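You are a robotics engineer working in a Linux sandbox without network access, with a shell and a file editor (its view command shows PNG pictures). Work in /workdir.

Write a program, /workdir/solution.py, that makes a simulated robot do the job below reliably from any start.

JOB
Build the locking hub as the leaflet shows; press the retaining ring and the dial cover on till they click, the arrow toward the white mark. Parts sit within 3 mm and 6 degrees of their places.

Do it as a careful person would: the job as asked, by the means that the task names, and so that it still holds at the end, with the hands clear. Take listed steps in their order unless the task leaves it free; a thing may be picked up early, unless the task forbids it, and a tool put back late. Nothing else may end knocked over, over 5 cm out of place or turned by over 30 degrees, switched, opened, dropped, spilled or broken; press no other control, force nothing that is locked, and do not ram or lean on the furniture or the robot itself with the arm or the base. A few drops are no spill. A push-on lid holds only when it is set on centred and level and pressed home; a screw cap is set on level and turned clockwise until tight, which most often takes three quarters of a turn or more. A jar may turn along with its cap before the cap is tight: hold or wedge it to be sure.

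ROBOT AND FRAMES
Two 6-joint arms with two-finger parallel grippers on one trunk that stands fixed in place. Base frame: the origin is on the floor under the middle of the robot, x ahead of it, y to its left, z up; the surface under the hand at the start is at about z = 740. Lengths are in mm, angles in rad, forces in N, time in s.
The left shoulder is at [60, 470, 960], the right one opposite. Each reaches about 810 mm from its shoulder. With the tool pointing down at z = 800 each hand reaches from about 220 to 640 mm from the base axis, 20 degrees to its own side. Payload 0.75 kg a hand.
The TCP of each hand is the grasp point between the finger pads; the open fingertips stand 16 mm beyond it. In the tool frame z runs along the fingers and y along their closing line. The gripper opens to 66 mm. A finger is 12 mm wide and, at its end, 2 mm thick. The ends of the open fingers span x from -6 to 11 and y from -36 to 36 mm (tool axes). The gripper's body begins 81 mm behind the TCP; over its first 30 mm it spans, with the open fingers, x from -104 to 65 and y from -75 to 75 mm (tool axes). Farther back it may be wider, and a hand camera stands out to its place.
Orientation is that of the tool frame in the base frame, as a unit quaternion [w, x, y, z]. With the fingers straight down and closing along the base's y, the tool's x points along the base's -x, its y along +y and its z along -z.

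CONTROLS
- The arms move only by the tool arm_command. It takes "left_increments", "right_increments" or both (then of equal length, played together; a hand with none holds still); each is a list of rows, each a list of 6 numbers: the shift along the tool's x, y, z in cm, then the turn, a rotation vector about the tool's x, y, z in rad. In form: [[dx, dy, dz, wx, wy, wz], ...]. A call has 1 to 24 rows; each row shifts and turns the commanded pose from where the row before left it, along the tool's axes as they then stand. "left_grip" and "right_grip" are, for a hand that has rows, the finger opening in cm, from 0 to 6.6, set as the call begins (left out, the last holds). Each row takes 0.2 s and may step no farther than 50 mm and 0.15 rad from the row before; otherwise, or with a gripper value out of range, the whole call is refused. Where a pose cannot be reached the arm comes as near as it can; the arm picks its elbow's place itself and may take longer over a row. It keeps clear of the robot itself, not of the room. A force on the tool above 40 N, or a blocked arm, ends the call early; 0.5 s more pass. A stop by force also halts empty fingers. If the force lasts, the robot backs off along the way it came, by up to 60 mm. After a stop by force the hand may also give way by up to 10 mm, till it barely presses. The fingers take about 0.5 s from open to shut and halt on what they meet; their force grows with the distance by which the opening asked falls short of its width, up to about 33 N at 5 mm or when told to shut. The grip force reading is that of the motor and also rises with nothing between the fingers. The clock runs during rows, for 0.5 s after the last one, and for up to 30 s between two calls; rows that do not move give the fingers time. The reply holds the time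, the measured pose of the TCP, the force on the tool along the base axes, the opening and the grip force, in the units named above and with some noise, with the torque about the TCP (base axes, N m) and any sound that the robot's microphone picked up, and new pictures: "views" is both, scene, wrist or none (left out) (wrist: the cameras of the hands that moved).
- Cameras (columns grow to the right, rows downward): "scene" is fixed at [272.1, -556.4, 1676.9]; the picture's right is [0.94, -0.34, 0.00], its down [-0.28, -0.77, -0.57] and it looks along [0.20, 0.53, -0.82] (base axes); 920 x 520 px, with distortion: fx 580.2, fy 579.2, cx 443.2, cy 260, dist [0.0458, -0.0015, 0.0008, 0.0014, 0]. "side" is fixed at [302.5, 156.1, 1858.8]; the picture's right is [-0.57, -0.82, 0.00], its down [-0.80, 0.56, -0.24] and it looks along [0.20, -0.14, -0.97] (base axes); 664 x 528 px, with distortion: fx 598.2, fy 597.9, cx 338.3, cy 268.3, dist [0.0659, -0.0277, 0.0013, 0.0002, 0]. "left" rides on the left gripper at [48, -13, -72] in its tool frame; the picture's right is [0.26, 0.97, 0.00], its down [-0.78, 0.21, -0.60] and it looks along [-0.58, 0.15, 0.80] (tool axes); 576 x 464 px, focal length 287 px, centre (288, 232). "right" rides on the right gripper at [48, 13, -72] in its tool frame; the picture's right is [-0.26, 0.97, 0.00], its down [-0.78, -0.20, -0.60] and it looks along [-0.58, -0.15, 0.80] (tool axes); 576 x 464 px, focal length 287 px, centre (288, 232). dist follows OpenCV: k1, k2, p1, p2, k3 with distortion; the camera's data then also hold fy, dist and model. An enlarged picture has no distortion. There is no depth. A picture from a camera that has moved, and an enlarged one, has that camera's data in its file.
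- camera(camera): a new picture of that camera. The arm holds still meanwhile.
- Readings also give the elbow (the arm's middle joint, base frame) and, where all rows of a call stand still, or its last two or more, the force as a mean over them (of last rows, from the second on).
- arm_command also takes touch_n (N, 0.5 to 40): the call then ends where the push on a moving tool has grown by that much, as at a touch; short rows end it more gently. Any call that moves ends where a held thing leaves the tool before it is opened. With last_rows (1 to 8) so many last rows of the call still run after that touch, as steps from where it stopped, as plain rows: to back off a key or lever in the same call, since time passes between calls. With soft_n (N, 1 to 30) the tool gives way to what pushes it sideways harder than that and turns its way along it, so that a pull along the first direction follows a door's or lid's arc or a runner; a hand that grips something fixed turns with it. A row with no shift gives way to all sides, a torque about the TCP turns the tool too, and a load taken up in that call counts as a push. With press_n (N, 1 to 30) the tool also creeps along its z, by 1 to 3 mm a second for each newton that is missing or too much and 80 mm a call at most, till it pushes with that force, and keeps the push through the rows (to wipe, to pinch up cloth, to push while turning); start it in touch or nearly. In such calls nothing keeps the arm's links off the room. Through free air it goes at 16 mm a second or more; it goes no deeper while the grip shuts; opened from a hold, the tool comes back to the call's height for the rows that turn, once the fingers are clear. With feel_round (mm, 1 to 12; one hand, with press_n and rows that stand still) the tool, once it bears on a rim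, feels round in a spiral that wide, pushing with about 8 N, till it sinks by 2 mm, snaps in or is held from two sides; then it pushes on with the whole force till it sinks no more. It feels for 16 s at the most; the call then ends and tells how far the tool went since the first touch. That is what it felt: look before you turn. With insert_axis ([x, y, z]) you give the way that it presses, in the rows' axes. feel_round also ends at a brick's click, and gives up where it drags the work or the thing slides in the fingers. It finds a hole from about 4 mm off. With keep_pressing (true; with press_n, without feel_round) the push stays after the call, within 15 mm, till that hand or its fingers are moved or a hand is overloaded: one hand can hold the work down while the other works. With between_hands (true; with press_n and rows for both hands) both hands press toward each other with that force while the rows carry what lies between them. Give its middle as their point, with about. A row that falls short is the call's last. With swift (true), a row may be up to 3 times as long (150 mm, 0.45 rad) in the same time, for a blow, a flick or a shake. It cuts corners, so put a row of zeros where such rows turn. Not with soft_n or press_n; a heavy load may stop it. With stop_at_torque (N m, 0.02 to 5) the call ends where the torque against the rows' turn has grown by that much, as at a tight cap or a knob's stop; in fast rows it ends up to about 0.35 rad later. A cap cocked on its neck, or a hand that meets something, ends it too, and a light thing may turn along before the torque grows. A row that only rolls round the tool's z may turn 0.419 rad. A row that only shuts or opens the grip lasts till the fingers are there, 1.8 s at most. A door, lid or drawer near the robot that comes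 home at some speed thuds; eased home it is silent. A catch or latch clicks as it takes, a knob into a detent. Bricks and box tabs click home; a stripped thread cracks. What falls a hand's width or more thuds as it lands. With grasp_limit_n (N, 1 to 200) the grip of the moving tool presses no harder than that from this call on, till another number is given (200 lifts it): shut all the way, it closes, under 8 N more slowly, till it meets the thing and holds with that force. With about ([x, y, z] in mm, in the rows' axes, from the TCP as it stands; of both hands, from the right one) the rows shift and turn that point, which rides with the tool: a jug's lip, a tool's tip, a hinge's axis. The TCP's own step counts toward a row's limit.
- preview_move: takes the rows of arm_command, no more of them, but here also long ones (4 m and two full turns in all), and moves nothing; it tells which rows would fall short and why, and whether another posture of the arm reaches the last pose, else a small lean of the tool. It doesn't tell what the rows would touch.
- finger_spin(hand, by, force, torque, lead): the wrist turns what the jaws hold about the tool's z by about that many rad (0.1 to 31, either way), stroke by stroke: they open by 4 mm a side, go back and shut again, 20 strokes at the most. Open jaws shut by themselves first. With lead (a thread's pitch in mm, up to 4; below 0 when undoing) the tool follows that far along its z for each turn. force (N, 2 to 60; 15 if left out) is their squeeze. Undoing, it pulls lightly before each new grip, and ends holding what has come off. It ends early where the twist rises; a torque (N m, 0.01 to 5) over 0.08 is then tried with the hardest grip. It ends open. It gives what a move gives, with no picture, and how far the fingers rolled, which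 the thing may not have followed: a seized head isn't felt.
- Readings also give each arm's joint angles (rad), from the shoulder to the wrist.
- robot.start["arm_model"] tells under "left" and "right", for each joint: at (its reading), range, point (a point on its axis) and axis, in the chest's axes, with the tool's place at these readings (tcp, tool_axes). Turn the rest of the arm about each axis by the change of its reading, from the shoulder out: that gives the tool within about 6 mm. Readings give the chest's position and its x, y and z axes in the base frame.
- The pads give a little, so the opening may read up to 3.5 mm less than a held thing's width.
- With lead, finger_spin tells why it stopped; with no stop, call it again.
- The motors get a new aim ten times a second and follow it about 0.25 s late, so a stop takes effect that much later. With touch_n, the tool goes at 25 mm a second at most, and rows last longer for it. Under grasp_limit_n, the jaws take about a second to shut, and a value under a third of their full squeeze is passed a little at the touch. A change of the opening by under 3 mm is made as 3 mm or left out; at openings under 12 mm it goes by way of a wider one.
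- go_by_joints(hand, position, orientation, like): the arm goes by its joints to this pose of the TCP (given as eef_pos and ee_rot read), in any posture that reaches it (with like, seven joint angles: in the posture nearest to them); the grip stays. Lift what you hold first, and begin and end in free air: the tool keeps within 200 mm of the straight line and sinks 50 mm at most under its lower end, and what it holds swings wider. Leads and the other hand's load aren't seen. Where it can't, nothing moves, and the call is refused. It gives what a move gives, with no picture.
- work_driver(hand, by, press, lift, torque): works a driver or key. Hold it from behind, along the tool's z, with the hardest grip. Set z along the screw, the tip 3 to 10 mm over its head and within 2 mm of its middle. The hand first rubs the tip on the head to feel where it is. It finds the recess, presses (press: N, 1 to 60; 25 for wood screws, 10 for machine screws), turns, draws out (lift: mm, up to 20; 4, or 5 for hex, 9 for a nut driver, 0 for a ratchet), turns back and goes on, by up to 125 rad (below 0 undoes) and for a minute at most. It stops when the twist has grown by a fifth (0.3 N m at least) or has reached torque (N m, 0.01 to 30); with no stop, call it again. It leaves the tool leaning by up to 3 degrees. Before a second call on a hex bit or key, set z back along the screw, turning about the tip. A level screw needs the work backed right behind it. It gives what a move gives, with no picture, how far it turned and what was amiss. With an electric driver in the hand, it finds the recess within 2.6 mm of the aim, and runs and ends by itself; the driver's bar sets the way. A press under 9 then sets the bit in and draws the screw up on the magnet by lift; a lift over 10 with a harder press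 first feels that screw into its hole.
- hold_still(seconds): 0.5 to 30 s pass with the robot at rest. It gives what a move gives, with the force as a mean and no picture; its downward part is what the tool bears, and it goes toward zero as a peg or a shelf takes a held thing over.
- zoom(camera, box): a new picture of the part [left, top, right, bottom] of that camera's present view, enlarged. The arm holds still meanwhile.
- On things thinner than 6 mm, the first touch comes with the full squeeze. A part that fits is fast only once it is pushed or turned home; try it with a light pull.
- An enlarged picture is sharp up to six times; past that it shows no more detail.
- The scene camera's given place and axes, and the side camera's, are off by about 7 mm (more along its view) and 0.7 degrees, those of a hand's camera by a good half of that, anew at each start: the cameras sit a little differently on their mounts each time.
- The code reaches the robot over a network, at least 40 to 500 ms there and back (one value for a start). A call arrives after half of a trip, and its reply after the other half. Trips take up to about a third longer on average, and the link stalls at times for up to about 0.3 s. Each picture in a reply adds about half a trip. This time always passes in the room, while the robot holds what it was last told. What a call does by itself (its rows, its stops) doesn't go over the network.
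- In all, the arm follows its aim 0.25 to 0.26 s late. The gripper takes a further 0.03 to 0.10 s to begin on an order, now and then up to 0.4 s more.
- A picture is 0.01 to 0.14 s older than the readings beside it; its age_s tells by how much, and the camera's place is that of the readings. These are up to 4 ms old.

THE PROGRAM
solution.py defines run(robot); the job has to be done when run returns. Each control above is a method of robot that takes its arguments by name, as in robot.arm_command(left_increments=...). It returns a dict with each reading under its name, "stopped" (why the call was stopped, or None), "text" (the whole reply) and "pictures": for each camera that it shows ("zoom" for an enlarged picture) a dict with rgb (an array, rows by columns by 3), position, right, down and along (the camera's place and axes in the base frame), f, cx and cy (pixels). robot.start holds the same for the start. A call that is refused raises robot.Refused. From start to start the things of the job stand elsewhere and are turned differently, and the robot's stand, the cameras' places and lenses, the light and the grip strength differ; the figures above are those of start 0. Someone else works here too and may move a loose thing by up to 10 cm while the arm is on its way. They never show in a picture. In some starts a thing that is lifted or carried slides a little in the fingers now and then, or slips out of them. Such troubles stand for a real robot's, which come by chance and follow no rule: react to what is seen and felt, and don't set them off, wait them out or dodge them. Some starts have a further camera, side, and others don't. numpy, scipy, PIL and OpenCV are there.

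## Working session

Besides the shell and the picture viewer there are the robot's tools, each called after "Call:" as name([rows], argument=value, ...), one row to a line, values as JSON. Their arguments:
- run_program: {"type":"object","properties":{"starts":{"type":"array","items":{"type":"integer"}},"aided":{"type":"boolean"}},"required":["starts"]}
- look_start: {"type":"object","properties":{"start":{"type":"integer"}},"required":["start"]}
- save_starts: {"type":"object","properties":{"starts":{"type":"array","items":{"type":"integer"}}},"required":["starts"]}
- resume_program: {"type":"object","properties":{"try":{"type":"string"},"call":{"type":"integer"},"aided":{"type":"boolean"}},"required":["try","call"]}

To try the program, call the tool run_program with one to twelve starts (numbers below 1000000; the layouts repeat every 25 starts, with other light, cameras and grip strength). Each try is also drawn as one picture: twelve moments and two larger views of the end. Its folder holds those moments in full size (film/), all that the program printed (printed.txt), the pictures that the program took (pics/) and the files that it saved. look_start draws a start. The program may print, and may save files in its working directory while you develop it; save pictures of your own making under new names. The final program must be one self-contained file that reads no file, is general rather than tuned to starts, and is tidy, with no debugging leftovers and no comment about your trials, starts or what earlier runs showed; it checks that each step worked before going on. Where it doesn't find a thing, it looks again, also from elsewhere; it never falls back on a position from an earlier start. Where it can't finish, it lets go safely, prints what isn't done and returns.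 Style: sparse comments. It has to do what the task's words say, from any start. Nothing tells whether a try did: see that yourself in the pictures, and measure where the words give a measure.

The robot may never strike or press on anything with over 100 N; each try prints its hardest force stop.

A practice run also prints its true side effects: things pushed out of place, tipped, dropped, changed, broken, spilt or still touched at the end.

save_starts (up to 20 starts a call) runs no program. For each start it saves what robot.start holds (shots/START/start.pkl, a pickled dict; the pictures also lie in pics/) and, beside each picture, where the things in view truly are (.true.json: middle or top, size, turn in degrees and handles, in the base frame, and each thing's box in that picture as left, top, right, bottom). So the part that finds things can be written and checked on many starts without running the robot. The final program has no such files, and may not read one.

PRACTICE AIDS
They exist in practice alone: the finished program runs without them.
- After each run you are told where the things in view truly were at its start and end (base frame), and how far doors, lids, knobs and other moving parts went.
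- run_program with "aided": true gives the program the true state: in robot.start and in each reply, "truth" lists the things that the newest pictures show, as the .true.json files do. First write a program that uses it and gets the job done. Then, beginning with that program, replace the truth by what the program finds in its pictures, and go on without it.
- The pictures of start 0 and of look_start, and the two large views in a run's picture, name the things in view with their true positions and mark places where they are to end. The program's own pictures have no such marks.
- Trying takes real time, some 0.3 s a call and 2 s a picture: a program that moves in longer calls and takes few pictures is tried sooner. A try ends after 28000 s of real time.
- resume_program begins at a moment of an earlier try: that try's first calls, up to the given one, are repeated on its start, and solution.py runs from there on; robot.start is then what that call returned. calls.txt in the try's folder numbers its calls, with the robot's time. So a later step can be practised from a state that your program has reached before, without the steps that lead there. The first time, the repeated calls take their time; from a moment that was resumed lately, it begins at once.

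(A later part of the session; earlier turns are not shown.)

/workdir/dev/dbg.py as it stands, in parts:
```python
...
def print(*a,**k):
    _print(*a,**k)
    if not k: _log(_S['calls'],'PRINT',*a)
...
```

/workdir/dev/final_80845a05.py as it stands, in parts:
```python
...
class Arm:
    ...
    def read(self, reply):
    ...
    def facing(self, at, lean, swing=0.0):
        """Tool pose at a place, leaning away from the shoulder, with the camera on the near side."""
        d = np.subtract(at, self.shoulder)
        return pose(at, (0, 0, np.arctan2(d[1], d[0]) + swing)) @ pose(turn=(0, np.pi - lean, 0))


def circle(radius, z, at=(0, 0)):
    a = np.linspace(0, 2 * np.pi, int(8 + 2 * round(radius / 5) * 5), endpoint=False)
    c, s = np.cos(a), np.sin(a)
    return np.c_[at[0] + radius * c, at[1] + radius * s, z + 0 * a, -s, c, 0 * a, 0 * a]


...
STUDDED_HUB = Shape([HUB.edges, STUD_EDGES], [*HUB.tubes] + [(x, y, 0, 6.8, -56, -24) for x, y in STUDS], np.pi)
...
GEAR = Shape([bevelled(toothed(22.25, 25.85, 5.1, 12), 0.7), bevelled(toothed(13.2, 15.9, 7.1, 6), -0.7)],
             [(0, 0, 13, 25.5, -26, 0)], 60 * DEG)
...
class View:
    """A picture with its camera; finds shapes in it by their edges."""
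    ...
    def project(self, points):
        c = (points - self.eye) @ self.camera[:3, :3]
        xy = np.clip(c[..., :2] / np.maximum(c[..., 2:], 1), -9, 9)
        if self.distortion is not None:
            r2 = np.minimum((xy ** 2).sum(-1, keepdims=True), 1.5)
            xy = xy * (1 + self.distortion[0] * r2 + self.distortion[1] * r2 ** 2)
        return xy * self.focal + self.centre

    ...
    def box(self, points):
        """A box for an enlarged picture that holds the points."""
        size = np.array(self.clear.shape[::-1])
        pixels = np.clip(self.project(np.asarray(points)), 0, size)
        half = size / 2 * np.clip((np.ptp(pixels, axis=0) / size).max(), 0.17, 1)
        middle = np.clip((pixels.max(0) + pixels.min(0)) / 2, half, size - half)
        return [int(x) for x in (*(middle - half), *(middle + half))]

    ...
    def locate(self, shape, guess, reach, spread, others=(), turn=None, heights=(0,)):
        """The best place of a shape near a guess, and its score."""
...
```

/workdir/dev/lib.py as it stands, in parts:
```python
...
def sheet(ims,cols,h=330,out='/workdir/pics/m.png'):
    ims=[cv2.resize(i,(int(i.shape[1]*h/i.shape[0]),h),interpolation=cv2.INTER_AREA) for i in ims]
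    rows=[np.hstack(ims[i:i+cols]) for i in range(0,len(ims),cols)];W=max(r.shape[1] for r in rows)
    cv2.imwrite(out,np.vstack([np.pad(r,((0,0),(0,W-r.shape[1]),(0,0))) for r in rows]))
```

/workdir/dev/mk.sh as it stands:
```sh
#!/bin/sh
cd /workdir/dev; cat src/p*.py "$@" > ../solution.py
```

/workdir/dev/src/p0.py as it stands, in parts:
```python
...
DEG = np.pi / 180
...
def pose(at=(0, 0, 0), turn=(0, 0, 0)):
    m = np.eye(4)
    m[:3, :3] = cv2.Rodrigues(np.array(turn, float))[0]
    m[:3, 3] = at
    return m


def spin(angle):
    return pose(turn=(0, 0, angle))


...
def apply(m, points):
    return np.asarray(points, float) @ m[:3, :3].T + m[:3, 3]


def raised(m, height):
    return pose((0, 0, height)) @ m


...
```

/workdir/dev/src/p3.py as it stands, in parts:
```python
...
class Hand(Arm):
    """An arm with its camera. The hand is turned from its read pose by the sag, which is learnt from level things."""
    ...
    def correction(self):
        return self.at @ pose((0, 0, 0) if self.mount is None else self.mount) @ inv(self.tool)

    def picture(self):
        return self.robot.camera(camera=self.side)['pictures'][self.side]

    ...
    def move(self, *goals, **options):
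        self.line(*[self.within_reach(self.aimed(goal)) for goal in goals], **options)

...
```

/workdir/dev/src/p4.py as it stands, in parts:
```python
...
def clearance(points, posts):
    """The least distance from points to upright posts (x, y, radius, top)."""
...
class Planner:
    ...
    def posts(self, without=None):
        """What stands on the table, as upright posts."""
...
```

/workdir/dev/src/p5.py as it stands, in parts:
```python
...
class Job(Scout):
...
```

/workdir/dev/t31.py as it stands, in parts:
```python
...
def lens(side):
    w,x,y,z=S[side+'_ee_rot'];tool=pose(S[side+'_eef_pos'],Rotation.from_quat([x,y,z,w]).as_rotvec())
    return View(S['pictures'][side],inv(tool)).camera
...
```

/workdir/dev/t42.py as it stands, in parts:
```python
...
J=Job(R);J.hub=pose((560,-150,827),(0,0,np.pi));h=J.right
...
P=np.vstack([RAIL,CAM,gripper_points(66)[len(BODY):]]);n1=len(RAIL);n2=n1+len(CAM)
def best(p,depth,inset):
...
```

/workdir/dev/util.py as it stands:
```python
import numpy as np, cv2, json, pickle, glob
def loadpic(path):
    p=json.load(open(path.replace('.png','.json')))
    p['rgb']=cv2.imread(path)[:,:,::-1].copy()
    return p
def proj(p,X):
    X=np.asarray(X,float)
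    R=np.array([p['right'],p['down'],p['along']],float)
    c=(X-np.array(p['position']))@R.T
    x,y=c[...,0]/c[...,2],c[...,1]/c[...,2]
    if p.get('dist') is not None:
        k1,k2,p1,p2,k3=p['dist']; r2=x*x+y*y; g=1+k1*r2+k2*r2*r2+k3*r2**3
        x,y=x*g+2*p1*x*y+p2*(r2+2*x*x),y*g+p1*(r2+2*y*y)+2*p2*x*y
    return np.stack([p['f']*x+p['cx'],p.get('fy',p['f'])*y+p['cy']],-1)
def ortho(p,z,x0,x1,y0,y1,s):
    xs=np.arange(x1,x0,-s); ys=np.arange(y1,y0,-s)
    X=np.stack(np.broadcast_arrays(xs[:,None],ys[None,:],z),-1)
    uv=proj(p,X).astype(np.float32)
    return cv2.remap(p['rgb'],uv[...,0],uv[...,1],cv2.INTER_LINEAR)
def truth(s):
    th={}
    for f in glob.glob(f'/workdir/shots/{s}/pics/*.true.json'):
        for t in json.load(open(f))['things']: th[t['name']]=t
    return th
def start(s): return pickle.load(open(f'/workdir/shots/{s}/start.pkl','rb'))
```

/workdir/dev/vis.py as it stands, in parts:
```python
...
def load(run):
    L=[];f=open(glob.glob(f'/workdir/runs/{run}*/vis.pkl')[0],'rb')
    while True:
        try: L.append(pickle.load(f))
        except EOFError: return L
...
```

```bash
cd /workdir/dev; cut -c1-240 ../runs/078_start614/log.txt | head -150
```

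```text
96 fit drive gear
  96 plan (0) None
     send right 11 q0 [ 0.54 -0.7   0.93  0.08  1.16 -0.04] aim0 [ 0.54 -0.74  0.93  0.08  1.16 -0.05] aimN [ 0.5  -0.25  0.25  0.08  1.19 -0.02] 
        q [ 0.5   1.17  0.    0.36  0.08  1.23 -0.02] at [ 643.4 -130.4  853. ] F [-8.2 -3.9  0.7] None
   v0 GEAR r50 0.32 [ 681.4 -109.5  774.6] d [-2.2 -2.6  5.6] tilt [ 9.3 -0.3] yaw -9.6 0.6s
   v1 GEAR r50 0.23 [ 672.7 -115.5  790.1] d [-10.9  -8.7   1.1] tilt [ 3.5 10.9] yaw -20.0 0.5s
   v2 GEAR r50 0.32 [ 681.4 -109.5  774.6] d [-2.2 -2.6  5.6] tilt [ 9.3 -0.3] yaw -9.6 0.6s
   v3 GEAR r50 0.26 [698.3 -99.9 759.5] d [14.7  6.9 -9.5] tilt [-2.  -9.2] yaw -0.7 0.6s
   v4 GEAR r50 0.75 [ 685.  -108.   772.4] d [ 1.4 -1.2  3.4] tilt [12.7 -0. ] yaw -11.1 0.1s
  98 plan (0) None
  98 hook (0) q [ 0.4  -0.18  0.46  0.88  0.72 -0.08] lean 50 end [  13.7  -116.61   -6.4 ]
     send right 14 q0 [ 0.5  -0.2   0.15  0.08  1.23 -0.02] aim0 [ 0.5  -0.36  0.34  0.09  1.16 -0.03] aimN [ 0.39 -0.24  0.48  0.83  0.76 -0.01] 
        q [ 0.39  1.11  0.    0.68  0.83  0.76 -0.02] at [ 675.7 -105.7  847.6] F [2.  1.3 3.1] None
  100 grip (1) 66 -> 66.0
   v5 GEAR r45 0.76 [ 691.5 -112.4  779. ] d [ 6.5 -4.3  6.6] tilt [11.9 -0.4] yaw -12.3 0.1s
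   TIP [-11.98  -7.9   30.01] q [ 0.39 -0.26  0.49  0.83  0.76 -0.02] aim [ 0.39 -0.25  0.49  0.83  0.75 -0.02] F [4.7 1.3 2.1]
  106 descend True -0.9,0.8,12 2.6,0.2,11 1.5,-0.1,6 0.6,0.5,4 0.1,0.3,-0
   v6 GEAR r7 0.65 [ 691.6 -112.5  779.1] d [ 0.1 -0.1  0.1] tilt [11.9 -0.4] yaw -12.4 0.1s
   TIP [-5.88 -8.1   8.57] q [ 0.39 -0.2   0.46  0.85  0.72 -0.03] aim [ 0.39 -0.2   0.47  0.84  0.72 -0.04] F [-8.3 -2.9  2.7]
  131 descend False -0.0,0.4,11 -0.4,0.4,8 -0.5,0.8,7 0.3,0.1,5 0.1,-0.1,4 0.8,-0.8,3(F5) 0.9,-0.8,3 1.0,-0.9,3(F6) 2.2,-1.0,1 2.2,-1.0,2(F5) 2.0,-0.9,2 2.3,-1.3,2(F6) 1.8,-0.9,2 1.9,-1.0,3 1.9,-1.0,3 1.2,-1.1,3 1.8,-1.5,4 1.8,-1.5,4 1.0,-1
     send right 5 q0 [ 0.36 -0.17  0.42  0.99  0.77 -0.08] aim0 [ 0.39 -0.14  0.45  1.01  0.79 -0.02] aimN [ 0.37 -0.14  0.45  0.95  0.76  0.05] 
        q [ 0.36  1.21  0.    0.62  0.97  0.74 -0.01] at [ 689.6 -114.5  822.1] F [25.7  8.   7.5] None
   v7 GEAR r21 0.72 [ 692.3 -113.   780. ] d [-2.9  3.   2.9] tilt [11.7 -0.4] yaw -12.4 0.1s
   TIP [ -2.33 -11.03   3.93] q [ 0.36 -0.17  0.42  0.97  0.74 -0.01] aim [ 0.37 -0.14  0.45  0.95  0.76  0.05] F [25.7  8.   7.5]
  134 !! stopped in row 4 (right hand): the force on the tool passed its limit at 49 N (the readings are from after the stop); the commanded pose is now the measured one
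     send right 4 q0 [ 0.36 -0.17  0.42  0.97  0.74 -0.01] aim0 [ 0.37 -0.14  0.45  0.93  0.75  0.08] aimN [ 0.33 -0.14  0.45  0.96  0.83 -0.  ] 
        q [ 0.36  1.21  0.    0.62  0.97  0.76 -0.05] at [ 687.  -112.7  822.1] F [11.1  3.5 -0.9] stopped in row 4 (right hand): the force on the tool passed its limit at 49 N (the readings are from after the stop); the commanded pose is n
[[ 0.37 -0.14  0.45  0.93  0.75  0.08]
 [ 0.35 -0.14  0.45  0.94  0.78  0.05]
 [ 0.34 -0.14  0.45  0.95  0.8   0.02]
 [ 0.33 -0.14  0.45  0.96  0.83 -0.  ]] time_s: 174.3
left_eef_pos: [287.9, 424.8, 987.9]
left_ee_rot: [0.014, 0.101, 0.995, 0.01]
left_ft_force: [1.1, 0.1, -0.1]
left_moment: [-0.02, 0.06, 0.01]
left_width: 58.3
left_gripper_force: 0.1
left_joint angles: [0.215, -0.408, 0.0, 2.22, -0.024, 1.304, 0.019]
left_elbow: [-3.0, 483.9, 1259.1]
r
  135 !! stopped in row 6 (right hand): the force on the tool passed its limit at 40 N (the readings are from after the stop); the commanded pose is now the measured one
     send right 5 q0 [ 0.36 -0.17  0.43  0.98  0.75 -0.05] aim0 [ 0.36 -0.22  0.44  0.97  0.76 -0.04] aimN [ 0.36 -0.28  0.43  0.92  0.79  0.02] 
        q [ 0.36  1.21  0.    0.62  0.96  0.76 -0.06] at [ 685.4 -111.2  822.3] F [-4.5 -1.  -0.3] stopped in row 6 (right hand): the force on the tool passed its limit at 40 N (the readings are from after the stop); the commanded pose is n
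[[ 0.36 -0.22  0.44  0.97  0.76 -0.04]
 [ 0.36 -0.23  0.44  0.96  0.77 -0.03]
 [ 0.36 -0.25  0.44  0.95  0.78 -0.01]
 [ 0.36 -0.27  0.44  0.93  0.78  0.01]
 [ 0.36 -0.28  0.43  0.92  0.79  0.02]] time_s: 176.0
left_eef_pos: [287.9, 424.9, 987.9]
left_ee_rot: [0.014, 0.101, 0.995, 0.011]
left_ft_force: [0.7, -0.1, 0.0]
left_moment: [-0.06, -0.01, -0.02]
left_width: 58.3
left_gripper_force: 0.1
left_joint angles: [0.215, -0.408, 0.0, 2.22, -0.024, 1.304, 0.019]
left_elbow: [-3.0, 483.9, 1259.1
135 PRINT Trying again: the drive gear lay behind the hub.
135 recover
  136 !! stopped in row 7 (right hand): the force on the tool passed its limit at 40 N (the readings are from after the stop); the commanded pose is now the measured one
     send right 5 q0 [ 0.36 -0.17  0.42  0.96  0.76 -0.06] aim0 [ 0.36 -0.22  0.43  0.95  0.77 -0.05] aimN [ 0.36 -0.28  0.42  0.91  0.8   0.02] 
        q [ 0.37  1.2   0.    0.62  0.94  0.76 -0.07] at [ 683.6 -110.   822.8] F [-2.6 -0.2  0.7] stopped in row 7 (right hand): the force on the tool passed its limit at 40 N (the readings are from after the stop); the commanded pose is n
[[ 0.36 -0.22  0.43  0.95  0.77 -0.05]
 [ 0.36 -0.23  0.44  0.94  0.77 -0.04]
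 [ 0.36 -0.25  0.44  0.93  0.78 -0.02]
 [ 0.36 -0.27  0.44  0.92  0.79 -0.  ]
 [ 0.36 -0.28  0.42  0.91  0.8   0.02]] time_s: 177.9
left_eef_pos: [287.9, 424.9, 987.9]
left_ee_rot: [0.014, 0.101, 0.995, 0.011]
left_ft_force: [-1.0, -0.6, -0.4]
left_moment: [-0.02, 0.02, 0.01]
left_width: 58.3
left_gripper_force: 0.1
left_joint angles: [0.215, -0.408, 0.0, 2.22, -0.024, 1.304, 0.019]
left_elbow: [-3.0, 483.9, 1259.1
  136 plan (0) None
  137 !! stopped in row 5 (right hand): the force on the tool passed its limit at 40 N (the readings are from after the stop); the commanded pose is now the measured one
     send right 14 q0 [ 0.37 -0.17  0.42  0.94  0.76 -0.07] aim0 [ 0.37 -0.26  0.45  0.92  0.78 -0.04] aimN [ 0.49 -0.27  0.25  0.08  1.2  -0.02] 
        q [ 0.37  1.2   0.    0.63  0.93  0.76 -0.09] at [ 681.5 -109.   822.6] F [-0.9  0.9 -0.7] stopped in row 5 (right hand): the force on the tool passed its limit at 40 N (the readings are from after the stop); the commanded pose is n
[[ 0.37 -0.26  0.45  0.92  0.78 -0.04]
 [ 0.37 -0.29  0.46  0.9   0.8  -0.01]
 [ 0.37 -0.33  0.44  0.87  0.82  0.03]
 [ 0.38 -0.34  0.44  0.79  0.86  0.02]
 [ 0.4  -0.35  0.44  0.71  0.89  0.01]
 [ 0.41 -0.36  0.44  0.64  0.92  0.01]
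 [ 0.42 -0.37  0.44  0.56  0.95  0.  ]
 [ 0.43 -0.39  0.44  0.48  0.98 -0.  ]
 [ 0.44 -0.4   0.44  0.4   1.01 -0.01]
 [ 0.46 -0.41  0.44  0.32  1.04 -0.01]] time_s: 182.3
left_eef_pos: [287.9, 424.9, 987.9]
left_ee_rot: [0.014, 0.101, 0.995, 0.011]
left_ft_force: [0.2, 0.0, 0.1]
left_moment: [-0.04, 0.0, 0.02]
left_width: 58.3
left_gripper_force: 0.0
left_joint angles: [0.215, -0.408, 0.0, 2.22, -0.024, 1.304, 0.019]
left_elbow: [-3.0, 483.9, 1259.1]
ri
137 PRINT Trying again: the arm was stopped on its way.
137 recover
  138 !! stopped in row 5 (right hand): the force on the tool passed its limit at 40 N (the readings are from after the stop); the commanded pose is now the measured one
     send right 5 q0 [ 0.37 -0.18  0.44  0.93  0.76 -0.09] aim0 [ 0.37 -0.23  0.45  0.92  0.77 -0.08] aimN [ 0.37 -0.29  0.43  0.87  0.81 -0.02] 
        q [ 0.38  1.19  0.    0.64  0.93  0.76 -0.11] at [ 680.7 -107.7  822.7] F [-4.2 -0.8  0.8] stopped in row 5 (right hand): the force on the tool passed its limit at 40 N (the readings are from after the stop); the commanded pose is n
[[ 0.37 -0.23  0.45  0.92  0.77 -0.08]
 [ 0.37 -0.25  0.45  0.91  0.78 -0.07]
 [ 0.37 -0.26  0.45  0.9   0.79 -0.05]
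 [ 0.37 -0.28  0.43  0.89  0.8  -0.04]
 [ 0.37 -0.29  0.43  0.87  0.81 -0.02]] time_s: 183.9
left_eef_pos: [287.9, 424.9, 987.9]
left_ee_rot: [0.014, 0.101, 0.995, 0.011]
left_ft_force: [-0.8, 0.8, -0.2]
left_moment: [-0.02, 0.01, -0.01]
left_width: 58.3
left_gripper_force: 0.1
left_joint angles: [0.215, -0.408, 0.0, 2.22, -0.024, 1.304, 0.019]
left_elbow: [-3.0, 483.9, 1259.1
  138 plan (0) None
  139 !! stopped in row 5 (right hand): the force on the tool passed its limit at 40 N (the readings are from after the stop); the commanded pose is now the measured one
     send right 14 q0 [ 0.38 -0.19  0.44  0.92  0.75 -0.11] aim0 [ 0.38 -0.27  0.46  0.9   0.78 -0.07] aimN [ 0.49 -0.27  0.25  0.08  1.2  -0.02] 
        q [ 0.38  1.18  0.    0.65  0.92  0.75 -0.14] at [ 678.2 -106.4  824. ] F [-10.1  -2.8   1. ] stopped in row 5 (right hand): the force on the tool passed its limit at 40 N (the readings are from after the stop); the commanded pose i
[[ 0.38 -0.27  0.46  0.9   0.78 -0.07]
 [ 0.38 -0.3   0.46  0.87  0.8  -0.04]
 [ 0.38 -0.33  0.44  0.84  0.82  0.  ]
 [ 0.39 -0.34  0.44  0.77  0.85 -0.  ]
 [ 0.4  -0.35  0.44  0.69  0.89 -0.01]
 [ 0.41 -0.36  0.44  0.62  0.92 -0.01]
 [ 0.43 -0.38  0.44  0.54  0.95 -0.01]
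 [ 0.44 -0.39  0.44  0.46  0.98 -0.02]
 [ 0.45 -0.4   0.44  0.39  1.01 -0.02]
 [ 0.46 -0.41  0.44  0.31  1.04 -0.02]] time_s: 188.3
left_eef_pos: [287.9, 424.9, 987.9]
left_ee_rot: [0.014, 0.101, 0.995, 0.011]
left_ft_force: [0.3, 0.6, -0.2]
left_moment: [-0.01, 0.02, -0.03]
left_width: 58.3
left_gripper_force: 0.2
left_joint angles: [0.215, -0.408, 0.0, 2.22, -0.024, 1.304, 0.019]
left_elbow: [-3.0, 483.9, 1259.1]
139 PRINT Trying again: the arm was stopped on its way.
139 recover
  140 !! stopped in row 7 (right hand): the force on the tool passed its limit at 40 N (the readings are from after the stop); the commanded pose is now the measured one
     send right 5 q0 [ 0.38 -0.2   0.46  0.93  0.75 -0.14] aim0 [ 0.38 -0.25  0.47  0.92  0.76 -0.13] aimN [ 0.38 -0.31  0.45  0.87  0.8  -0.06] 
        q [ 0.39  1.18  0.    0.66  0.9   0.76 -0.15] at [ 675.  -104.4  823.6] F [-5.1 -1.   0.9] stopped in row 7 (right hand): the force on the tool passed its limit at 40 N (the readings are from after the stop); the commanded pose is n
[[ 0.38 -0.25  0.47  0.92  0.76 -0.13]
 [ 0.38 -0.26  0.47  0.91  0.77 -0.12]
 [ 0.38 -0.28  0.47  0.9   0.78 -0.1 ]
 [ 0.38 -0.29  0.45  0.88  0.79 -0.08]
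 [ 0.38 -0.31  0.45  0.87  0.8  -0.06]] time_s: 190.2
left_eef_pos: [287.9, 424.9, 987.9]
left_ee_rot: [0.014, 0.101, 0.995, 0.011]
left_ft_force: [0.5, 0.1, -0.3]
```

View /workdir/runs/078_start614/film.png

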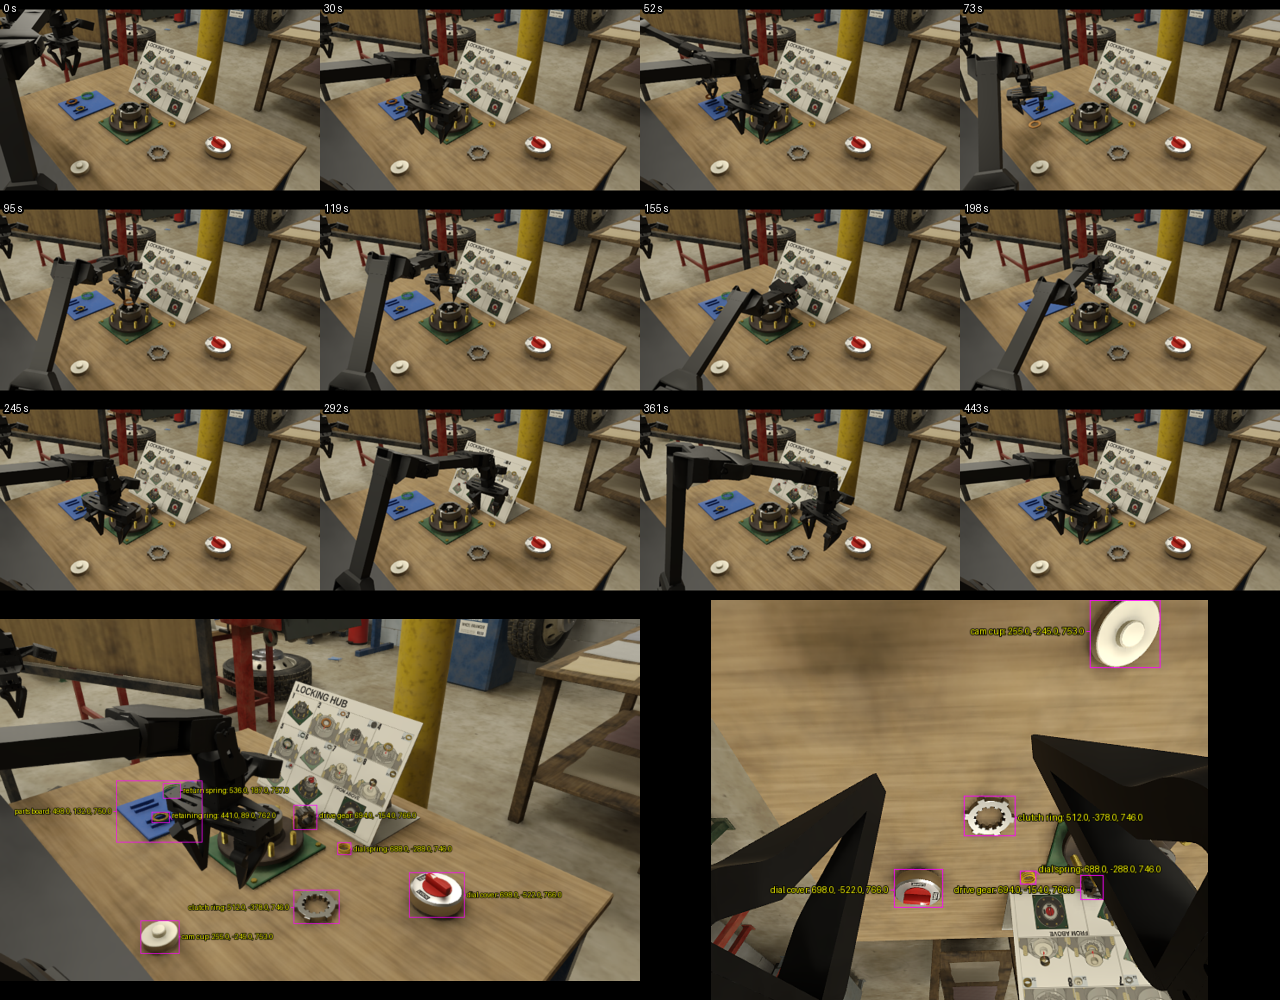

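```bash
cd /workdir/dev; grep -n "131 descend" ../runs/078_start614/log.txt; ls ../runs/078_start614/film ../runs/078_start614/pics | head -60; grep -E '^[0-9]+ |hook|!!|  T ' ../runs/078_start614/log.txt | cut -c1-130 | tail -50
```

```text
20:  131 descend False -0.0,0.4,11 -0.4,0.4,8 -0.5,0.8,7 0.3,0.1,5 0.1,-0.1,4 0.8,-0.8,3(F5) 0.9,-0.8,3 1.0,-0.9,3(F6) 2.2,-1.0,1 2.2,-1.0,2(F5) 2.0,-0.9,2 2.3,-1.3,2(F6) 1.8,-0.9,2 1.9,-1.0,3 1.9,-1.0,3 1.2,-1.1,3 1.8,-1.5,4 1.8,-1.5,4 1.0,-1.7,4 1.9,-2.5,6 1.7,-2.5,6 1.4,-2.6,7 1.9,-2.9,9 2.4,-3.4,10(F5) 2.6,-3.5,10(F7)
../runs/078_start614/film:
00_0s.png
01_30s.png
02_52s.png
03_73s.png
04_95s.png
05_119s.png
06_155s.png
07_198s.png
08_245s.png
09_292s.png
10_361s.png
11_443s.png

../runs/078_start614/pics:
116_zoom.json
116_zoom.png
119_zoom.json
119_zoom.png
123_zoom.json
123_zoom.png
129_zoom.json
129_zoom.png
159_zoom.json
159_zoom.png
170_zoom.json
170_zoom.png
174_zoom.json
174_zoom.png
181_zoom.json
181_zoom.png
194_zoom.json
194_zoom.png
196_zoom.json
196_zoom.png
201_zoom.json
201_zoom.png
202_zoom.json
202_zoom.png
203_zoom.json
203_zoom.png
204_zoom.json
204_zoom.png
205_zoom.json
205_zoom.png
206_zoom.json
206_zoom.png
207_zoom.json
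207_zoom.png
208_zoom.json
208_zoom.png
210_zoom.json
210_zoom.png
211_zoom.json
211_zoom.png
212_zoom.json
212_zoom.png
213_zoom.json
213_zoom.png
217_zoom.json
96 fit drive gear
  98 hook (0) q [ 0.4  -0.18  0.46  0.88  0.72 -0.08] lean 50 end [  13.7  -116.61   -6.4 ]
  134 !! stopped in row 4 (right hand): the force on the tool passed its limit at 49 N (the readings are from after the stop); the
  135 !! stopped in row 6 (right hand): the force on the tool passed its limit at 40 N (the readings are from after the stop); the
135 PRINT Trying again: the drive gear lay behind the hub.
135 recover
  136 !! stopped in row 7 (right hand): the force on the tool passed its limit at 40 N (the readings are from after the stop); the
  137 !! stopped in row 5 (right hand): the force on the tool passed its limit at 40 N (the readings are from after the stop); the
137 PRINT Trying again: the arm was stopped on its way.
137 recover
  138 !! stopped in row 5 (right hand): the force on the tool passed its limit at 40 N (the readings are from after the stop); the
  139 !! stopped in row 5 (right hand): the force on the tool passed its limit at 40 N (the readings are from after the stop); the
139 PRINT Trying again: the arm was stopped on its way.
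139 recover
  140 !! stopped in row 7 (right hand): the force on the tool passed its limit at 40 N (the readings are from after the stop); the
  142 hook (0) q [ 0.4  -0.18  0.46  0.88  0.72 -0.08] lean 50 end [  13.4  -116.49   -6.25]
      T drive gear [680.0, -103.0, 758.0] 169.0 13
      T drive gear [683.0, -105.0, 759.0] 168.0 16
      T drive gear [691.0, -145.0, 766.0] -177.0 90
166 PRINT Trying again: the drive gear is not where it was.
166 recover
      T drive gear [694.0, -154.0, 766.0] 162.0 90
167 find drive gear
167 survey  
      T drive gear [694.0, -154.0, 766.0] 161.0 90
195 survey  
  273 hook (0) None
273 PRINT Stopped: the drive gear is out of reach. Not fitted: drive gear, retaining ring, return spring, clutch ring, cam cup, di
273 withdraw
273 recover
```

```bash
cd /workdir/dev; cat > x2.py <<'E'

def run(robot):
    from PIL import Image
    for cam in ('scene','side'):
        try:
            p=robot.camera(camera=cam)['pictures'][cam]
        except Exception as e:
            print(cam,e);continue
        pts=[(620+u,-130+v,z) for u in(-80,80) for v in(-80,80) for z in(750,880)]
        z=robot.zoom(camera=cam,box=View(p).box(pts))['pictures']['zoom']
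        Image.fromarray(z['rgb']).save('stuck_%s.png'%cam)
    r=robot.camera(camera='right');Image.fromarray(r['pictures']['right']['rgb']).save('stuck_right.png')
    now=robot.start
    import pickle
    robot.start=pickle.load(open('/workdir/runs/077_start614/state_96.pkl','rb'))['start']
    L=Hand(robot,'left');L.read(now);L.aim=L.q.copy()
    for k,(at,lean,sw) in enumerate([((600,60,850),50,-50),((470,-20,860),55,10)]):
        L.move(L.facing(np.array(at)+(0,0,80),lean*DEG,sw*DEG)@spin(0),L.facing(np.array(at),lean*DEG,sw*DEG))
        print(L.tool[:3,3],L.reply['stopped'])
        v=View(L.picture())
        z=robot.zoom(camera='left',box=v.box([(620+u,-130+w,z) for u in(-70,70) for w in(-40,40) for z in(750,880)]))['pictures']['zoom']
        Image.fromarray(z['rgb']).save('stuck_left%d.png'%k)
E
./mk.sh x2.py; sed -n 125,137p ../runs/078_start614/calls.txt | cut -c1-120; head -3 ../runs/078_start614/calls.txt | cut -c1-100
```

```text
125 164.7 s arm_command
126 165.7 s arm_command
127 166.8 s arm_command
128 167.8 s arm_command
129 168.9 s arm_command
130 169.9 s arm_command
131 170.9 s arm_command
132 172.6 s arm_command
133 172.7 s zoom
134 174.3 s arm_command
135 176.0 s arm_command
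136 177.9 s arm_command
137 182.3 s arm_command
1 5.5 s arm_command
2 7.1 s arm_command
3 12.5 s arm_command
```

Call:
resume_program(try="078_start614", call=135)

```text
start 614: the program ran to its end; ended at 193 s after 13 calls; force stops 2, the hardest at 49 N; side effects: none; picture: runs/079_start614/film.png
truly, at the start (base frame, mm): thrust washer middle [445.0, 179.0, 762.0], turned -92.0 degrees; drive gear middle [680.0, -102.0, 758.0], turned 169.0 degrees; return spring middle [536.0, 187.0, 757.0], turned 99.0 degrees; dial spring middle [688.0, -288.0, 746.0], turned -147.0 degrees; clutch ring middle [512.0, -378.0, 746.0], turned 142.0 degrees; cam cup middle [255.0, -245.0, 753.0], turned -22.0 degrees; retaining ring middle [441.0, 89.0, 762.0], turned -92.0 degrees; dial cover middle [698.0, -522.0, 766.0], turned 170.0 degrees; parts board middle [498.0, 132.0, 750.0], turned -92.0 degrees
truly, at the end (base frame, mm): thrust washer middle [560.0, -150.0, 797.0], turned -178.0 degrees; drive gear middle [680.0, -102.0, 758.0], turned 169.0 degrees; return spring middle [536.0, 187.0, 757.0], turned 99.0 degrees; dial spring middle [688.0, -288.0, 746.0], turned -147.0 degrees; clutch ring middle [512.0, -378.0, 746.0], turned 142.0 degrees; cam cup middle [255.0, -245.0, 753.0], turned -22.0 degrees; retaining ring middle [441.0, 89.0, 762.0], turned -92.0 degrees; dial cover middle [698.0, -522.0, 766.0], turned 170.0 degrees; leaflet middle [834.0, -114.0, 873.0], turned -91.0 degrees; parts board middle [498.0, 132.0, 750.0], turned -92.0 degrees
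[600.6  61.8 842.2] None
[468.3 -19.7 862.6] None
```

```bash
cd /workdir/runs/079_start614; ls stuck*; python3 -c "
from PIL import Image;import glob,numpy as np
fs=[f for f in sorted(glob.glob('stuck_*.png')) if 'right' not in f]
ims=[Image.open(f) for f in fs];print(fs,[i.size for i in ims])
W=Image.new('RGB',(1280,1030))
for k,i in enumerate(ims):
    i=Image.fromarray((255*(np.array(i)/255)**0.55).astype('uint8'));i.thumbnail((640,515)) if i.size[0]>640 else None
    W.paste(i,(640*(k%2),515*(k//2)))
W.save('/workdir/pics/stuck.png')"
```

```text
stuck_left0.png
stuck_left1.png
stuck_right.png
stuck_scene.png
stuck_side.png
['stuck_left0.png', 'stuck_left1.png', 'stuck_scene.png', 'stuck_side.png'] [(576, 464), (576, 464), (920, 518), (664, 524)]
```

View /workdir/pics/stuck.png

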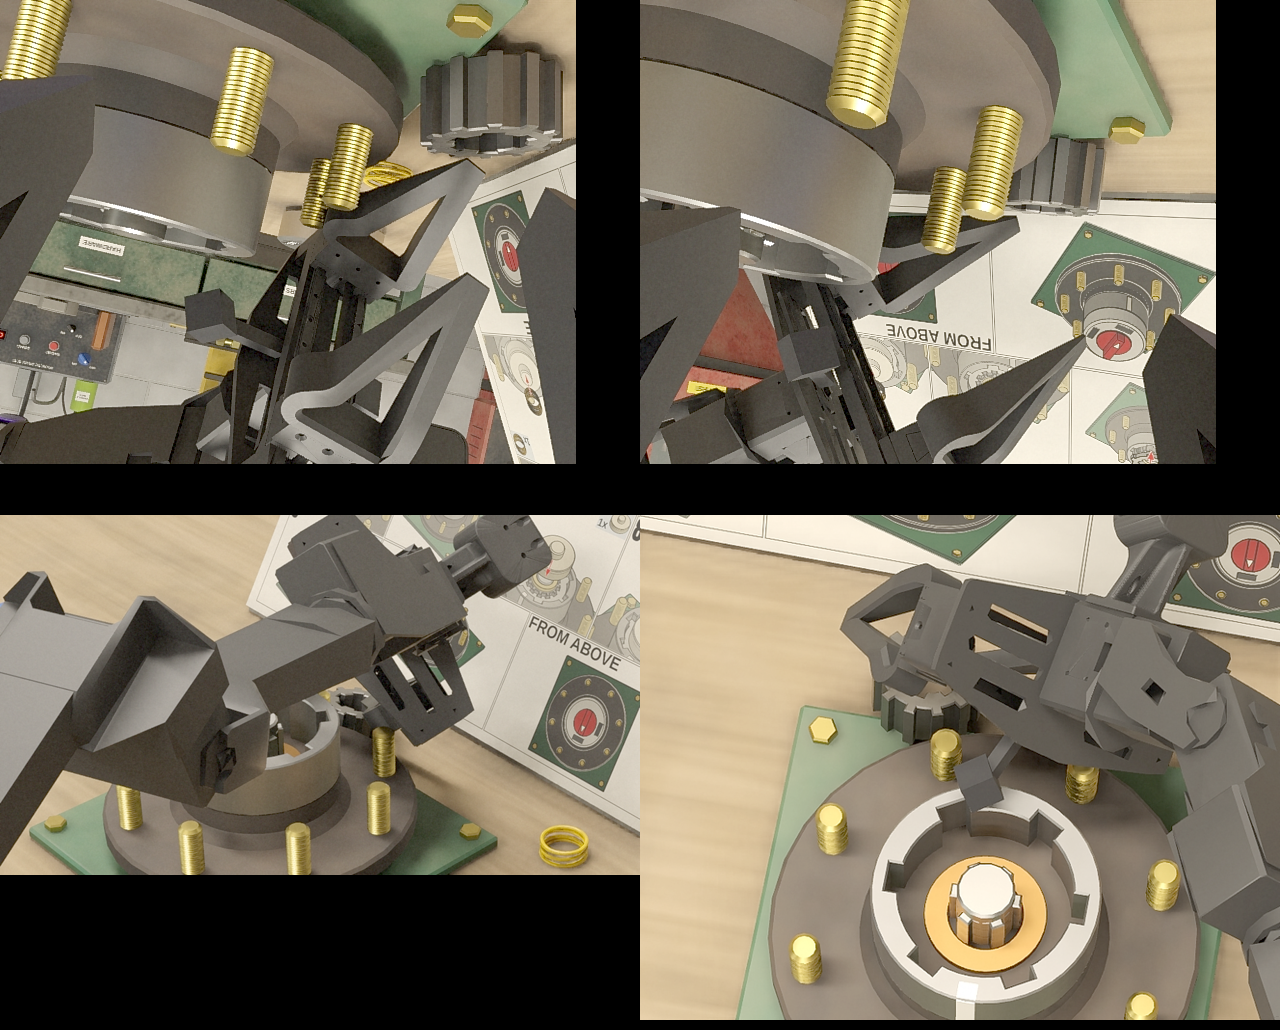

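```bash
cd /workdir/dev; cat lib.py | head -40; ls -t t4*.py | head -3; cat t46.py; cat t45.py; python3 -c "
import pickle
s=pickle.load(open('/workdir/shots/14/start.pkl','rb'));m=s['arm_model']['right'];print(m['range']);print(m['point'],m['tcp'])"
```

```text
import glob,os,sys,time
sys.path.insert(0,'/workdir/dev')
from util import loadpic,truth,start,json,pickle
for _f in sorted(glob.glob('/workdir/dev/src/p*.py')): exec(compile(open(_f).read(),_f,'exec'))
np.set_printoptions(precision=2,suppress=True,linewidth=170)
def draw(v,items,k=1.0,text=''):
    im=cv2.resize(np.clip(v.image,0,255).astype(np.uint8)[:,:,::-1],None,fx=k,fy=k,interpolation=cv2.INTER_CUBIC).copy()
    for n,(sh,pl,oth) in enumerate(items):
        for u in v.project(apply(pl,sh.edges[v.shown(sh,pl,oth),:3])): cv2.circle(im,tuple((((u+.5)*k-.5)*16).astype(int)),16,[(255,0,255),(255,255,0),(0,0,255)][n%3],-1,cv2.LINE_AA,4)
    cv2.putText(im,text,(4,16),0,.5,(0,0,0),3);cv2.putText(im,text,(4,16),0,.5,(255,255,255),1)
    return im
def sheet(ims,cols,h=330,out='/workdir/pics/m.png'):
    ims=[cv2.resize(i,(int(i.shape[1]*h/i.shape[0]),h),interpolation=cv2.INTER_AREA) for i in ims]
    rows=[np.hstack(ims[i:i+cols]) for i in range(0,len(ims),cols)];W=max(r.shape[1] for r in rows)
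    cv2.imwrite(out,np.vstack([np.pad(r,((0,0),(0,W-r.shape[1]),(0,0))) for r in rows]))
t46.py
t45.py
t44.py
from t42 import *
exec('def fing'+open('t43.py').read().split('def fing')[1].split('p=J')[0])
D405=[(x,y,z) for x,z in((-104,-115),(-92,-95),(-60,-110),(-70,-138)) for y in(-25,0,25)]
P2=np.vstack([RAIL,CAM,D405,fing(66)]);P1=np.vstack([RAIL,CAM,D405,gripper_points(66)[len(BODY):]]);n2=n1+len(D405)+len(CAM)
def pointing(at,v): return pose(at,(0,0,np.arctan2(v[1],v[0])))@pose(turn=(0,-np.arctan2(v[2],norm(v[:2])),0))
def trail(h,start,HOOK,target,sign):
    wrist=apply(start,(0,0,-h.links[4]));old=apply(start,HOOK)-wrist
    R,r=norm((wrist-h.shoulder)[:2]),norm((target-h.shoulder)[:2])
    d=np.arccos(min(1,(R*R+r*r+(target[2]-wrist[2])**2-old@old)/(2*R*r)))
    new=np.r_[(h.shoulder+apply(spin(sign*d),target-h.shoulder)*R/r)[:2],wrist[2]]
    return pointing(new,target-new)@inv(pointing(wrist,old))@start
def search(h,p,depth,inset,xl,length,rolls):
    posts=J.posts(p);out=[];sign=np.sign(h.shoulder[1]-p.place[1,3]);c0=p.place[:3,3];z=TABLE+p.shape.height-depth
    for swing in -sign*np.arange(0,41,5)*DEG:
      u=(h.bearing(p.place)@spin(swing))[:3,0]*-inset
      at=apply(p.place,p.place[:3,:3].T@u*(1,1,0)-(0,0,depth))
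      a,b=(xl+u[0],at[1]+sign*25,z),(xl+u[0],at[1]+sign*length,z)
      W=np.vstack([np.linspace(at,a,5),np.linspace(a,b,8)[1:]])
      for lean in np.arange(36,66,2)*DEG:
        for roll in np.array(rolls)*DEG:
            HOOK=np.array([8.1 if abs(roll)<np.pi/2 else -1.45,-35*np.sign(roll),16])
            G=h.facing(at,lean,swing)@spin(roll)@pose(-HOOK)
            if strain(h,G)<100:
                M=[trail(h,G,HOOK,w,sign) for w in W]
                if norm(M[0]-G)>1: continue
                c=[min(clearance(apply(m,P2),posts),apply(m,P2)[:n2,2].min()-TABLE) for m in M];out.append((min(c),c,M,(swing/DEG,lean/DEG,roll/DEG)))
    out.sort(key=lambda o:-o[0])
    if not out: print('none')
    for r,c,M,x in out[:2]:
        k=np.argmin(c);X=apply(M[k],P2)
        print(c0,depth,np.round(x),'%.1f'%r,np.round(c[:8]),np.round([clearance(Y,posts) for Y in(X[:n1],X[n1:n2],X[n2:])]),'coarse %.1f'%min(clearance(apply(m,P1),posts) for m in M),h.inverse(M[0])[1:],'xmax %.0f zmin %.0f'%(max(apply(m,P2)[:,0].max() for m in M),min(apply(m,P2)[:n2,2].min() for m in M)))
p=J.parts[1]
for rolls in(range(20,91,10),range(-120,-50,10)):
  p.place=pose((683,-102,771),(0,13*DEG,0));search(h,p,2,10,700,110,rolls)
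  p.place=pose((690,-112,766));search(h,p,2,10,700,110,rolls)
  p.place=pose((690,-130,766));search(h,p,2,10,700,110,rolls)
p.place=pose((730,73,766));search(J.hands['left'],p,0,20,700,50,range(-60,61,10))
from t42 import *
from scipy.optimize import differential_evolution as de
from multiprocessing import Pool
def fing(w):
    pts=[]
    for side in(-1,1):
        for d in (0,5,10,16,23,31,38,45,52,60,68,76,86):
            for x in np.linspace(max(-1.45-0.326*d,-25),min(8.1+0.2*d+(6 if 60<d<80 else 0),30),2+d//12):
                for y in np.linspace(0.063*d,min(2+0.45*d,27),2+d//20): pts.append((x,side*(w/2+y),16-d))
    return np.array(pts)
p=J.parts[1];p.place=pose((690,-120,766));posts=J.posts(p)
D405=[(x,y,z) for x,z in((-104,-115),(-98,-105),(-92,-95),(-76,-102),(-60,-110),(-70,-138),(-87,-127)) for y in(-25,-12,0,12,25)];n2+=len(D405)
ALL={w:np.vstack([RAIL,CAM,D405,fing(w)]) for w in (0,30,66)}
def ev(x,side,w,at,show=False):
    az,lean,roll=x
    R=spin(az)@pose(turn=(0,np.pi-lean,0))@spin(roll)
    tip=np.array(finger(side,w,0));low=tip[apply(R,tip)[:,2].argmin()]
    G=pose(np.array(at)-apply(R,low))@R
    q=h.inverse(G);X=apply(G,ALL[w])
    c=[clearance(Y,posts) for Y in(X[:n1],X[n1:n2],X[n2:])]+[X[:,2].min()-TABLE]
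    lim=min((-0.165-q[1])*600,(q[2]-0.2)*100,(q[4]-0.15)*100,(2.3-abs(q[3]))*100,(3.0-abs(q[5]))*100)
    if show: return 'az %.0f lean %.0f roll %.0f'%tuple(x/DEG)+' %s %s'%(q[1:3],np.round(c[:3],0))
    return -(min(c)+min(lim,0)*3)
def go(at):
    out=[]
    for side,w,rng in((1,66,(-3.14,-2.1)),(1,66,(-2.1,-0.8))):
        r=de(ev,[(10*DEG,110*DEG),(15*DEG,65*DEG),rng],args=(side,w,at),seed=2,maxiter=35,popsize=14,polish=False,tol=1e-3)
        out.append('%5.1f %s'%(-r.fun,ev(r.x,side,w,at,True)))
    return '%s '%(at,)+' | '.join(out)
with Pool(2) as PP:
    for l in PP.map(go,[(x,y,761) for x in(690,700) for y in range(-110,-170,-12)]+[(681,-108,767),(683,-106,765),(688,-114,764)]): print(l)
[[-3.05433, 3.05433], [-1.81514, 1.22173], [0.0, 0.0], [0.03491, 3.10669], [-3.05433, 3.05433], [-1.8326, 2.19911], [-3.05433, 3.05433]]
[[60.0, -470.0, -48.0], [60.0, -470.0, 0.0], [60.0, -470.0, 0.0], [112.1, -521.2, 297.0], [254.7, -661.3, 303.0], [326.0, -731.3, 306.1], [322.9, -728.6, 201.4]] [320.2, -726.2, 106.5]
```

```bash
cd /workdir/dev; cat t42.py | head -30; cat > t47.py <<'E'
from t42 import *
import json
# overlay of the model on the stuck pictures
R='/workdir/runs/079_start614/pics/'
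fs=sorted(glob.glob(R+'*zoom.png'));print(fs)
q=np.array([0.36,-0.17,0.42,0.96,0.76,-0.06])
E
ls ../runs/079_start614/pics; cat util.py; python3 -c "
import json,glob
f=sorted(glob.glob('/workdir/runs/079_start614/pics/*right.json'))[0];print(open(f).read()[:700])"
```

```text
from lib import *
class R: start=start(14)
J=Job(R);J.hub=pose((560,-150,827),(0,0,np.pi));h=J.right
RAIL=[(x,y,z) for x,half,z in((21,75,-81),(23,75,-108),(33,50,-104)) for x in (-x,0,x) for y in np.linspace(-half,half,21)]
CAM=[(56+x,14+y,-81+z) for x,y,z in np.vstack([np.eye(3),-np.eye(3)])*12]
P=np.vstack([RAIL,CAM,gripper_points(66)[len(BODY):]]);n1=len(RAIL);n2=n1+len(CAM)
def best(p,depth,inset):
    posts=J.posts(p);out=[]
    tip=np.array(finger(-1,66,0)[3])
    for swing in np.arange(-10,31,5)*DEG:
      d=apply(h.bearing(p.place)@spin(swing),(-inset,0,0))-p.place[:3,3]
      at=apply(p.place,p.place[:3,:3].T@d*(1,1,0)-(0,0,depth))
      for lean in np.arange(30,56,2)*DEG:
        for roll in np.arange(20,80,10)*DEG:
            G=h.facing(at,lean,swing)@spin(roll)@pose(-tip)
            if strain(h,G)<100:
                X=apply(G,P);c=[clearance(Y,posts) for Y in(X[:n1],X[n1:n2],X[n2:])];out.append((min(c),*c,swing/DEG,lean/DEG,roll/DEG,*h.inverse(G)))
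    return np.array(sorted(out,reverse=True))
if __name__=='__main__':
    p=J.parts[1]
    for pl in (pose((683,-102,771),(0,13*DEG,0)),pose((688,-110,766)),pose((688,-125,766))):
        p.place=pl
        for depth,inset in((4,8),(6,6),(8,4),(10,2)): print(pl[:3,3],depth,inset,best(p,depth,inset)[0])
    p=J.parts[6];p.place=pose((694,-135,752))
    for depth,inset in((4,8),(6,6)): print('spring',depth,inset,best(p,depth,inset)[0])
164_scene.json
164_scene.png
165_zoom.json
165_zoom.png
166_side.json
166_side.png
167_zoom.json
167_zoom.png
168_right.json
168_right.png
171_left.json
171_left.png
172_zoom.json
172_zoom.png
176_left.json
176_left.png
177_zoom.json
177_zoom.png
import numpy as np, cv2, json, pickle, glob
def loadpic(path):
    p=json.load(open(path.replace('.png','.json')))
    p['rgb']=cv2.imread(path)[:,:,::-1].copy()
    return p
def proj(p,X):
    X=np.asarray(X,float)
    R=np.array([p['right'],p['down'],p['along']],float)
    c=(X-np.array(p['position']))@R.T
    x,y=c[...,0]/c[...,2],c[...,1]/c[...,2]
    if p.get('dist') is not None:
        k1,k2,p1,p2,k3=p['dist']; r2=x*x+y*y; g=1+k1*r2+k2*r2*r2+k3*r2**3
        x,y=x*g+2*p1*x*y+p2*(r2+2*x*x),y*g+p1*(r2+2*y*y)+2*p2*x*y
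    return np.stack([p['f']*x+p['cx'],p.get('fy',p['f'])*y+p['cy']],-1)
def ortho(p,z,x0,x1,y0,y1,s):
    xs=np.arange(x1,x0,-s); ys=np.arange(y1,y0,-s)
    X=np.stack(np.broadcast_arrays(xs[:,None],ys[None,:],z),-1)
    uv=proj(p,X).astype(np.float32)
    return cv2.remap(p['rgb'],uv[...,0],uv[...,1],cv2.INTER_LINEAR)
def truth(s):
    th={}
    for f in glob.glob(f'/workdir/shots/{s}/pics/*.true.json'):
        for t in json.load(open(f))['things']: th[t['name']]=t
    return th
def start(s): return pickle.load(open(f'/workdir/shots/{s}/start.pkl','rb'))
{"position": [613.3, -145.7, 860.3], "right": [0.1753, 0.5396, 0.8234], "down": [0.5178, -0.7619, 0.3891], "along": [0.8374, 0.358, -0.413], "f": 286.7, "cx": 288.0, "cy": 232.0, "age_s": 0.032}
```

```bash
cd /workdir/dev; cat > t47.py <<'E'
from t42 import *
D='/workdir/runs/079_start614/pics/'
st=pickle.load(open('/workdir/runs/077_start614/state_96.pkl','rb'))
class R2: start=st['start']
J2=Job(R2);h2=J2.right;h2.__dict__.update(st['hands']['right'])
V=[]
for n in ('165_zoom','167_zoom','172_zoom','177_zoom'):
    v=View(loadpic(D+n+'.png'));best=(0,None)
    for dz in (0,-8,8,-16,16):
        s,m=v.locate(STUDDED_HUB,raised(J.hub,dz),30,(15,15,15,0.06),turn=0.08)
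        if s>best[0]: best=(s,m)
    print(n,best[0],best[1][:3,3]);v.camera=J.hub@inv(best[1])@v.camera;V.append(v)
vr=View(loadpic(D+'168_right.png'));tool=vr.camera@inv(h2.lens.camera);h2.tool=tool
vr.camera=h2.correction()@vr.camera
G=pose((682.9,-102,770.7),(0,13*DEG,0))@spin(-11*DEG)
s,m=vr.locate(GEAR,pose((8,-10,8))@G,12,(8,8,8,0.1),turn=0.1);print(s,m[:3,3],m[:3,2])
at=pose((G-m)[:3,3])@h2.at;print(at)
pickle.dump((V,at),open('stuck.pkl','wb'))
ims=[]
for v in V:
    im=(255*(v.image/255)**0.55).astype(np.uint8)[:,:,::-1].copy()
    for pts,c in ((P[:n1],(0,0,255)),(P[n1:n2],(0,255,0)),(P[n2:],(255,255,0))):
        for u in v.project(apply(at,pts)): cv2.circle(im,tuple(int(x) for x in u),1,c,-1)
    for u in v.project(apply(J.hub,STUDDED_HUB.edges[:,:3])): cv2.circle(im,tuple(int(x) for x in u),0,(255,0,255),-1)
    ims.append(im)
sheet(ims,2,480)
J.parts[1].place=G;posts=J.posts(J.parts[1]);X=apply(at,P);print([clearance(Y,posts) for Y in(X[:n1],X[n1:n2],X[n2:])])
print('studs in tool frame');print(apply(inv(at),[(634.9,-181,804),(634.9,-119,804)]))
E
python3 t47.py
```

```text
165_zoom 0.32773602 [ 552.16 -146.42  824.21]
167_zoom 0.8485072 [ 564.3  -147.77  827.24]
172_zoom 0.51925194 [ 557.55 -150.5   815.1 ]
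177_zoom 0.5904295 [ 532.97 -163.92  827.14]
0.5112152 [ 692.21 -112.83  780.3 ] [ 0.21 -0.01  0.98]
[[  -0.92   -0.09    0.39  676.33]
 [   0.23    0.67    0.71 -100.65]
 [  -0.32    0.74   -0.59  812.95]
 [   0.      0.      0.      1.  ]]
[np.float64(8.405080681723518), np.float64(13.438415891137652), np.float64(-0.009993249522265657)]
studs in tool frame
[[ 22.54 -56.67 -67.34]
 [ 36.73 -15.07 -23.61]]
```

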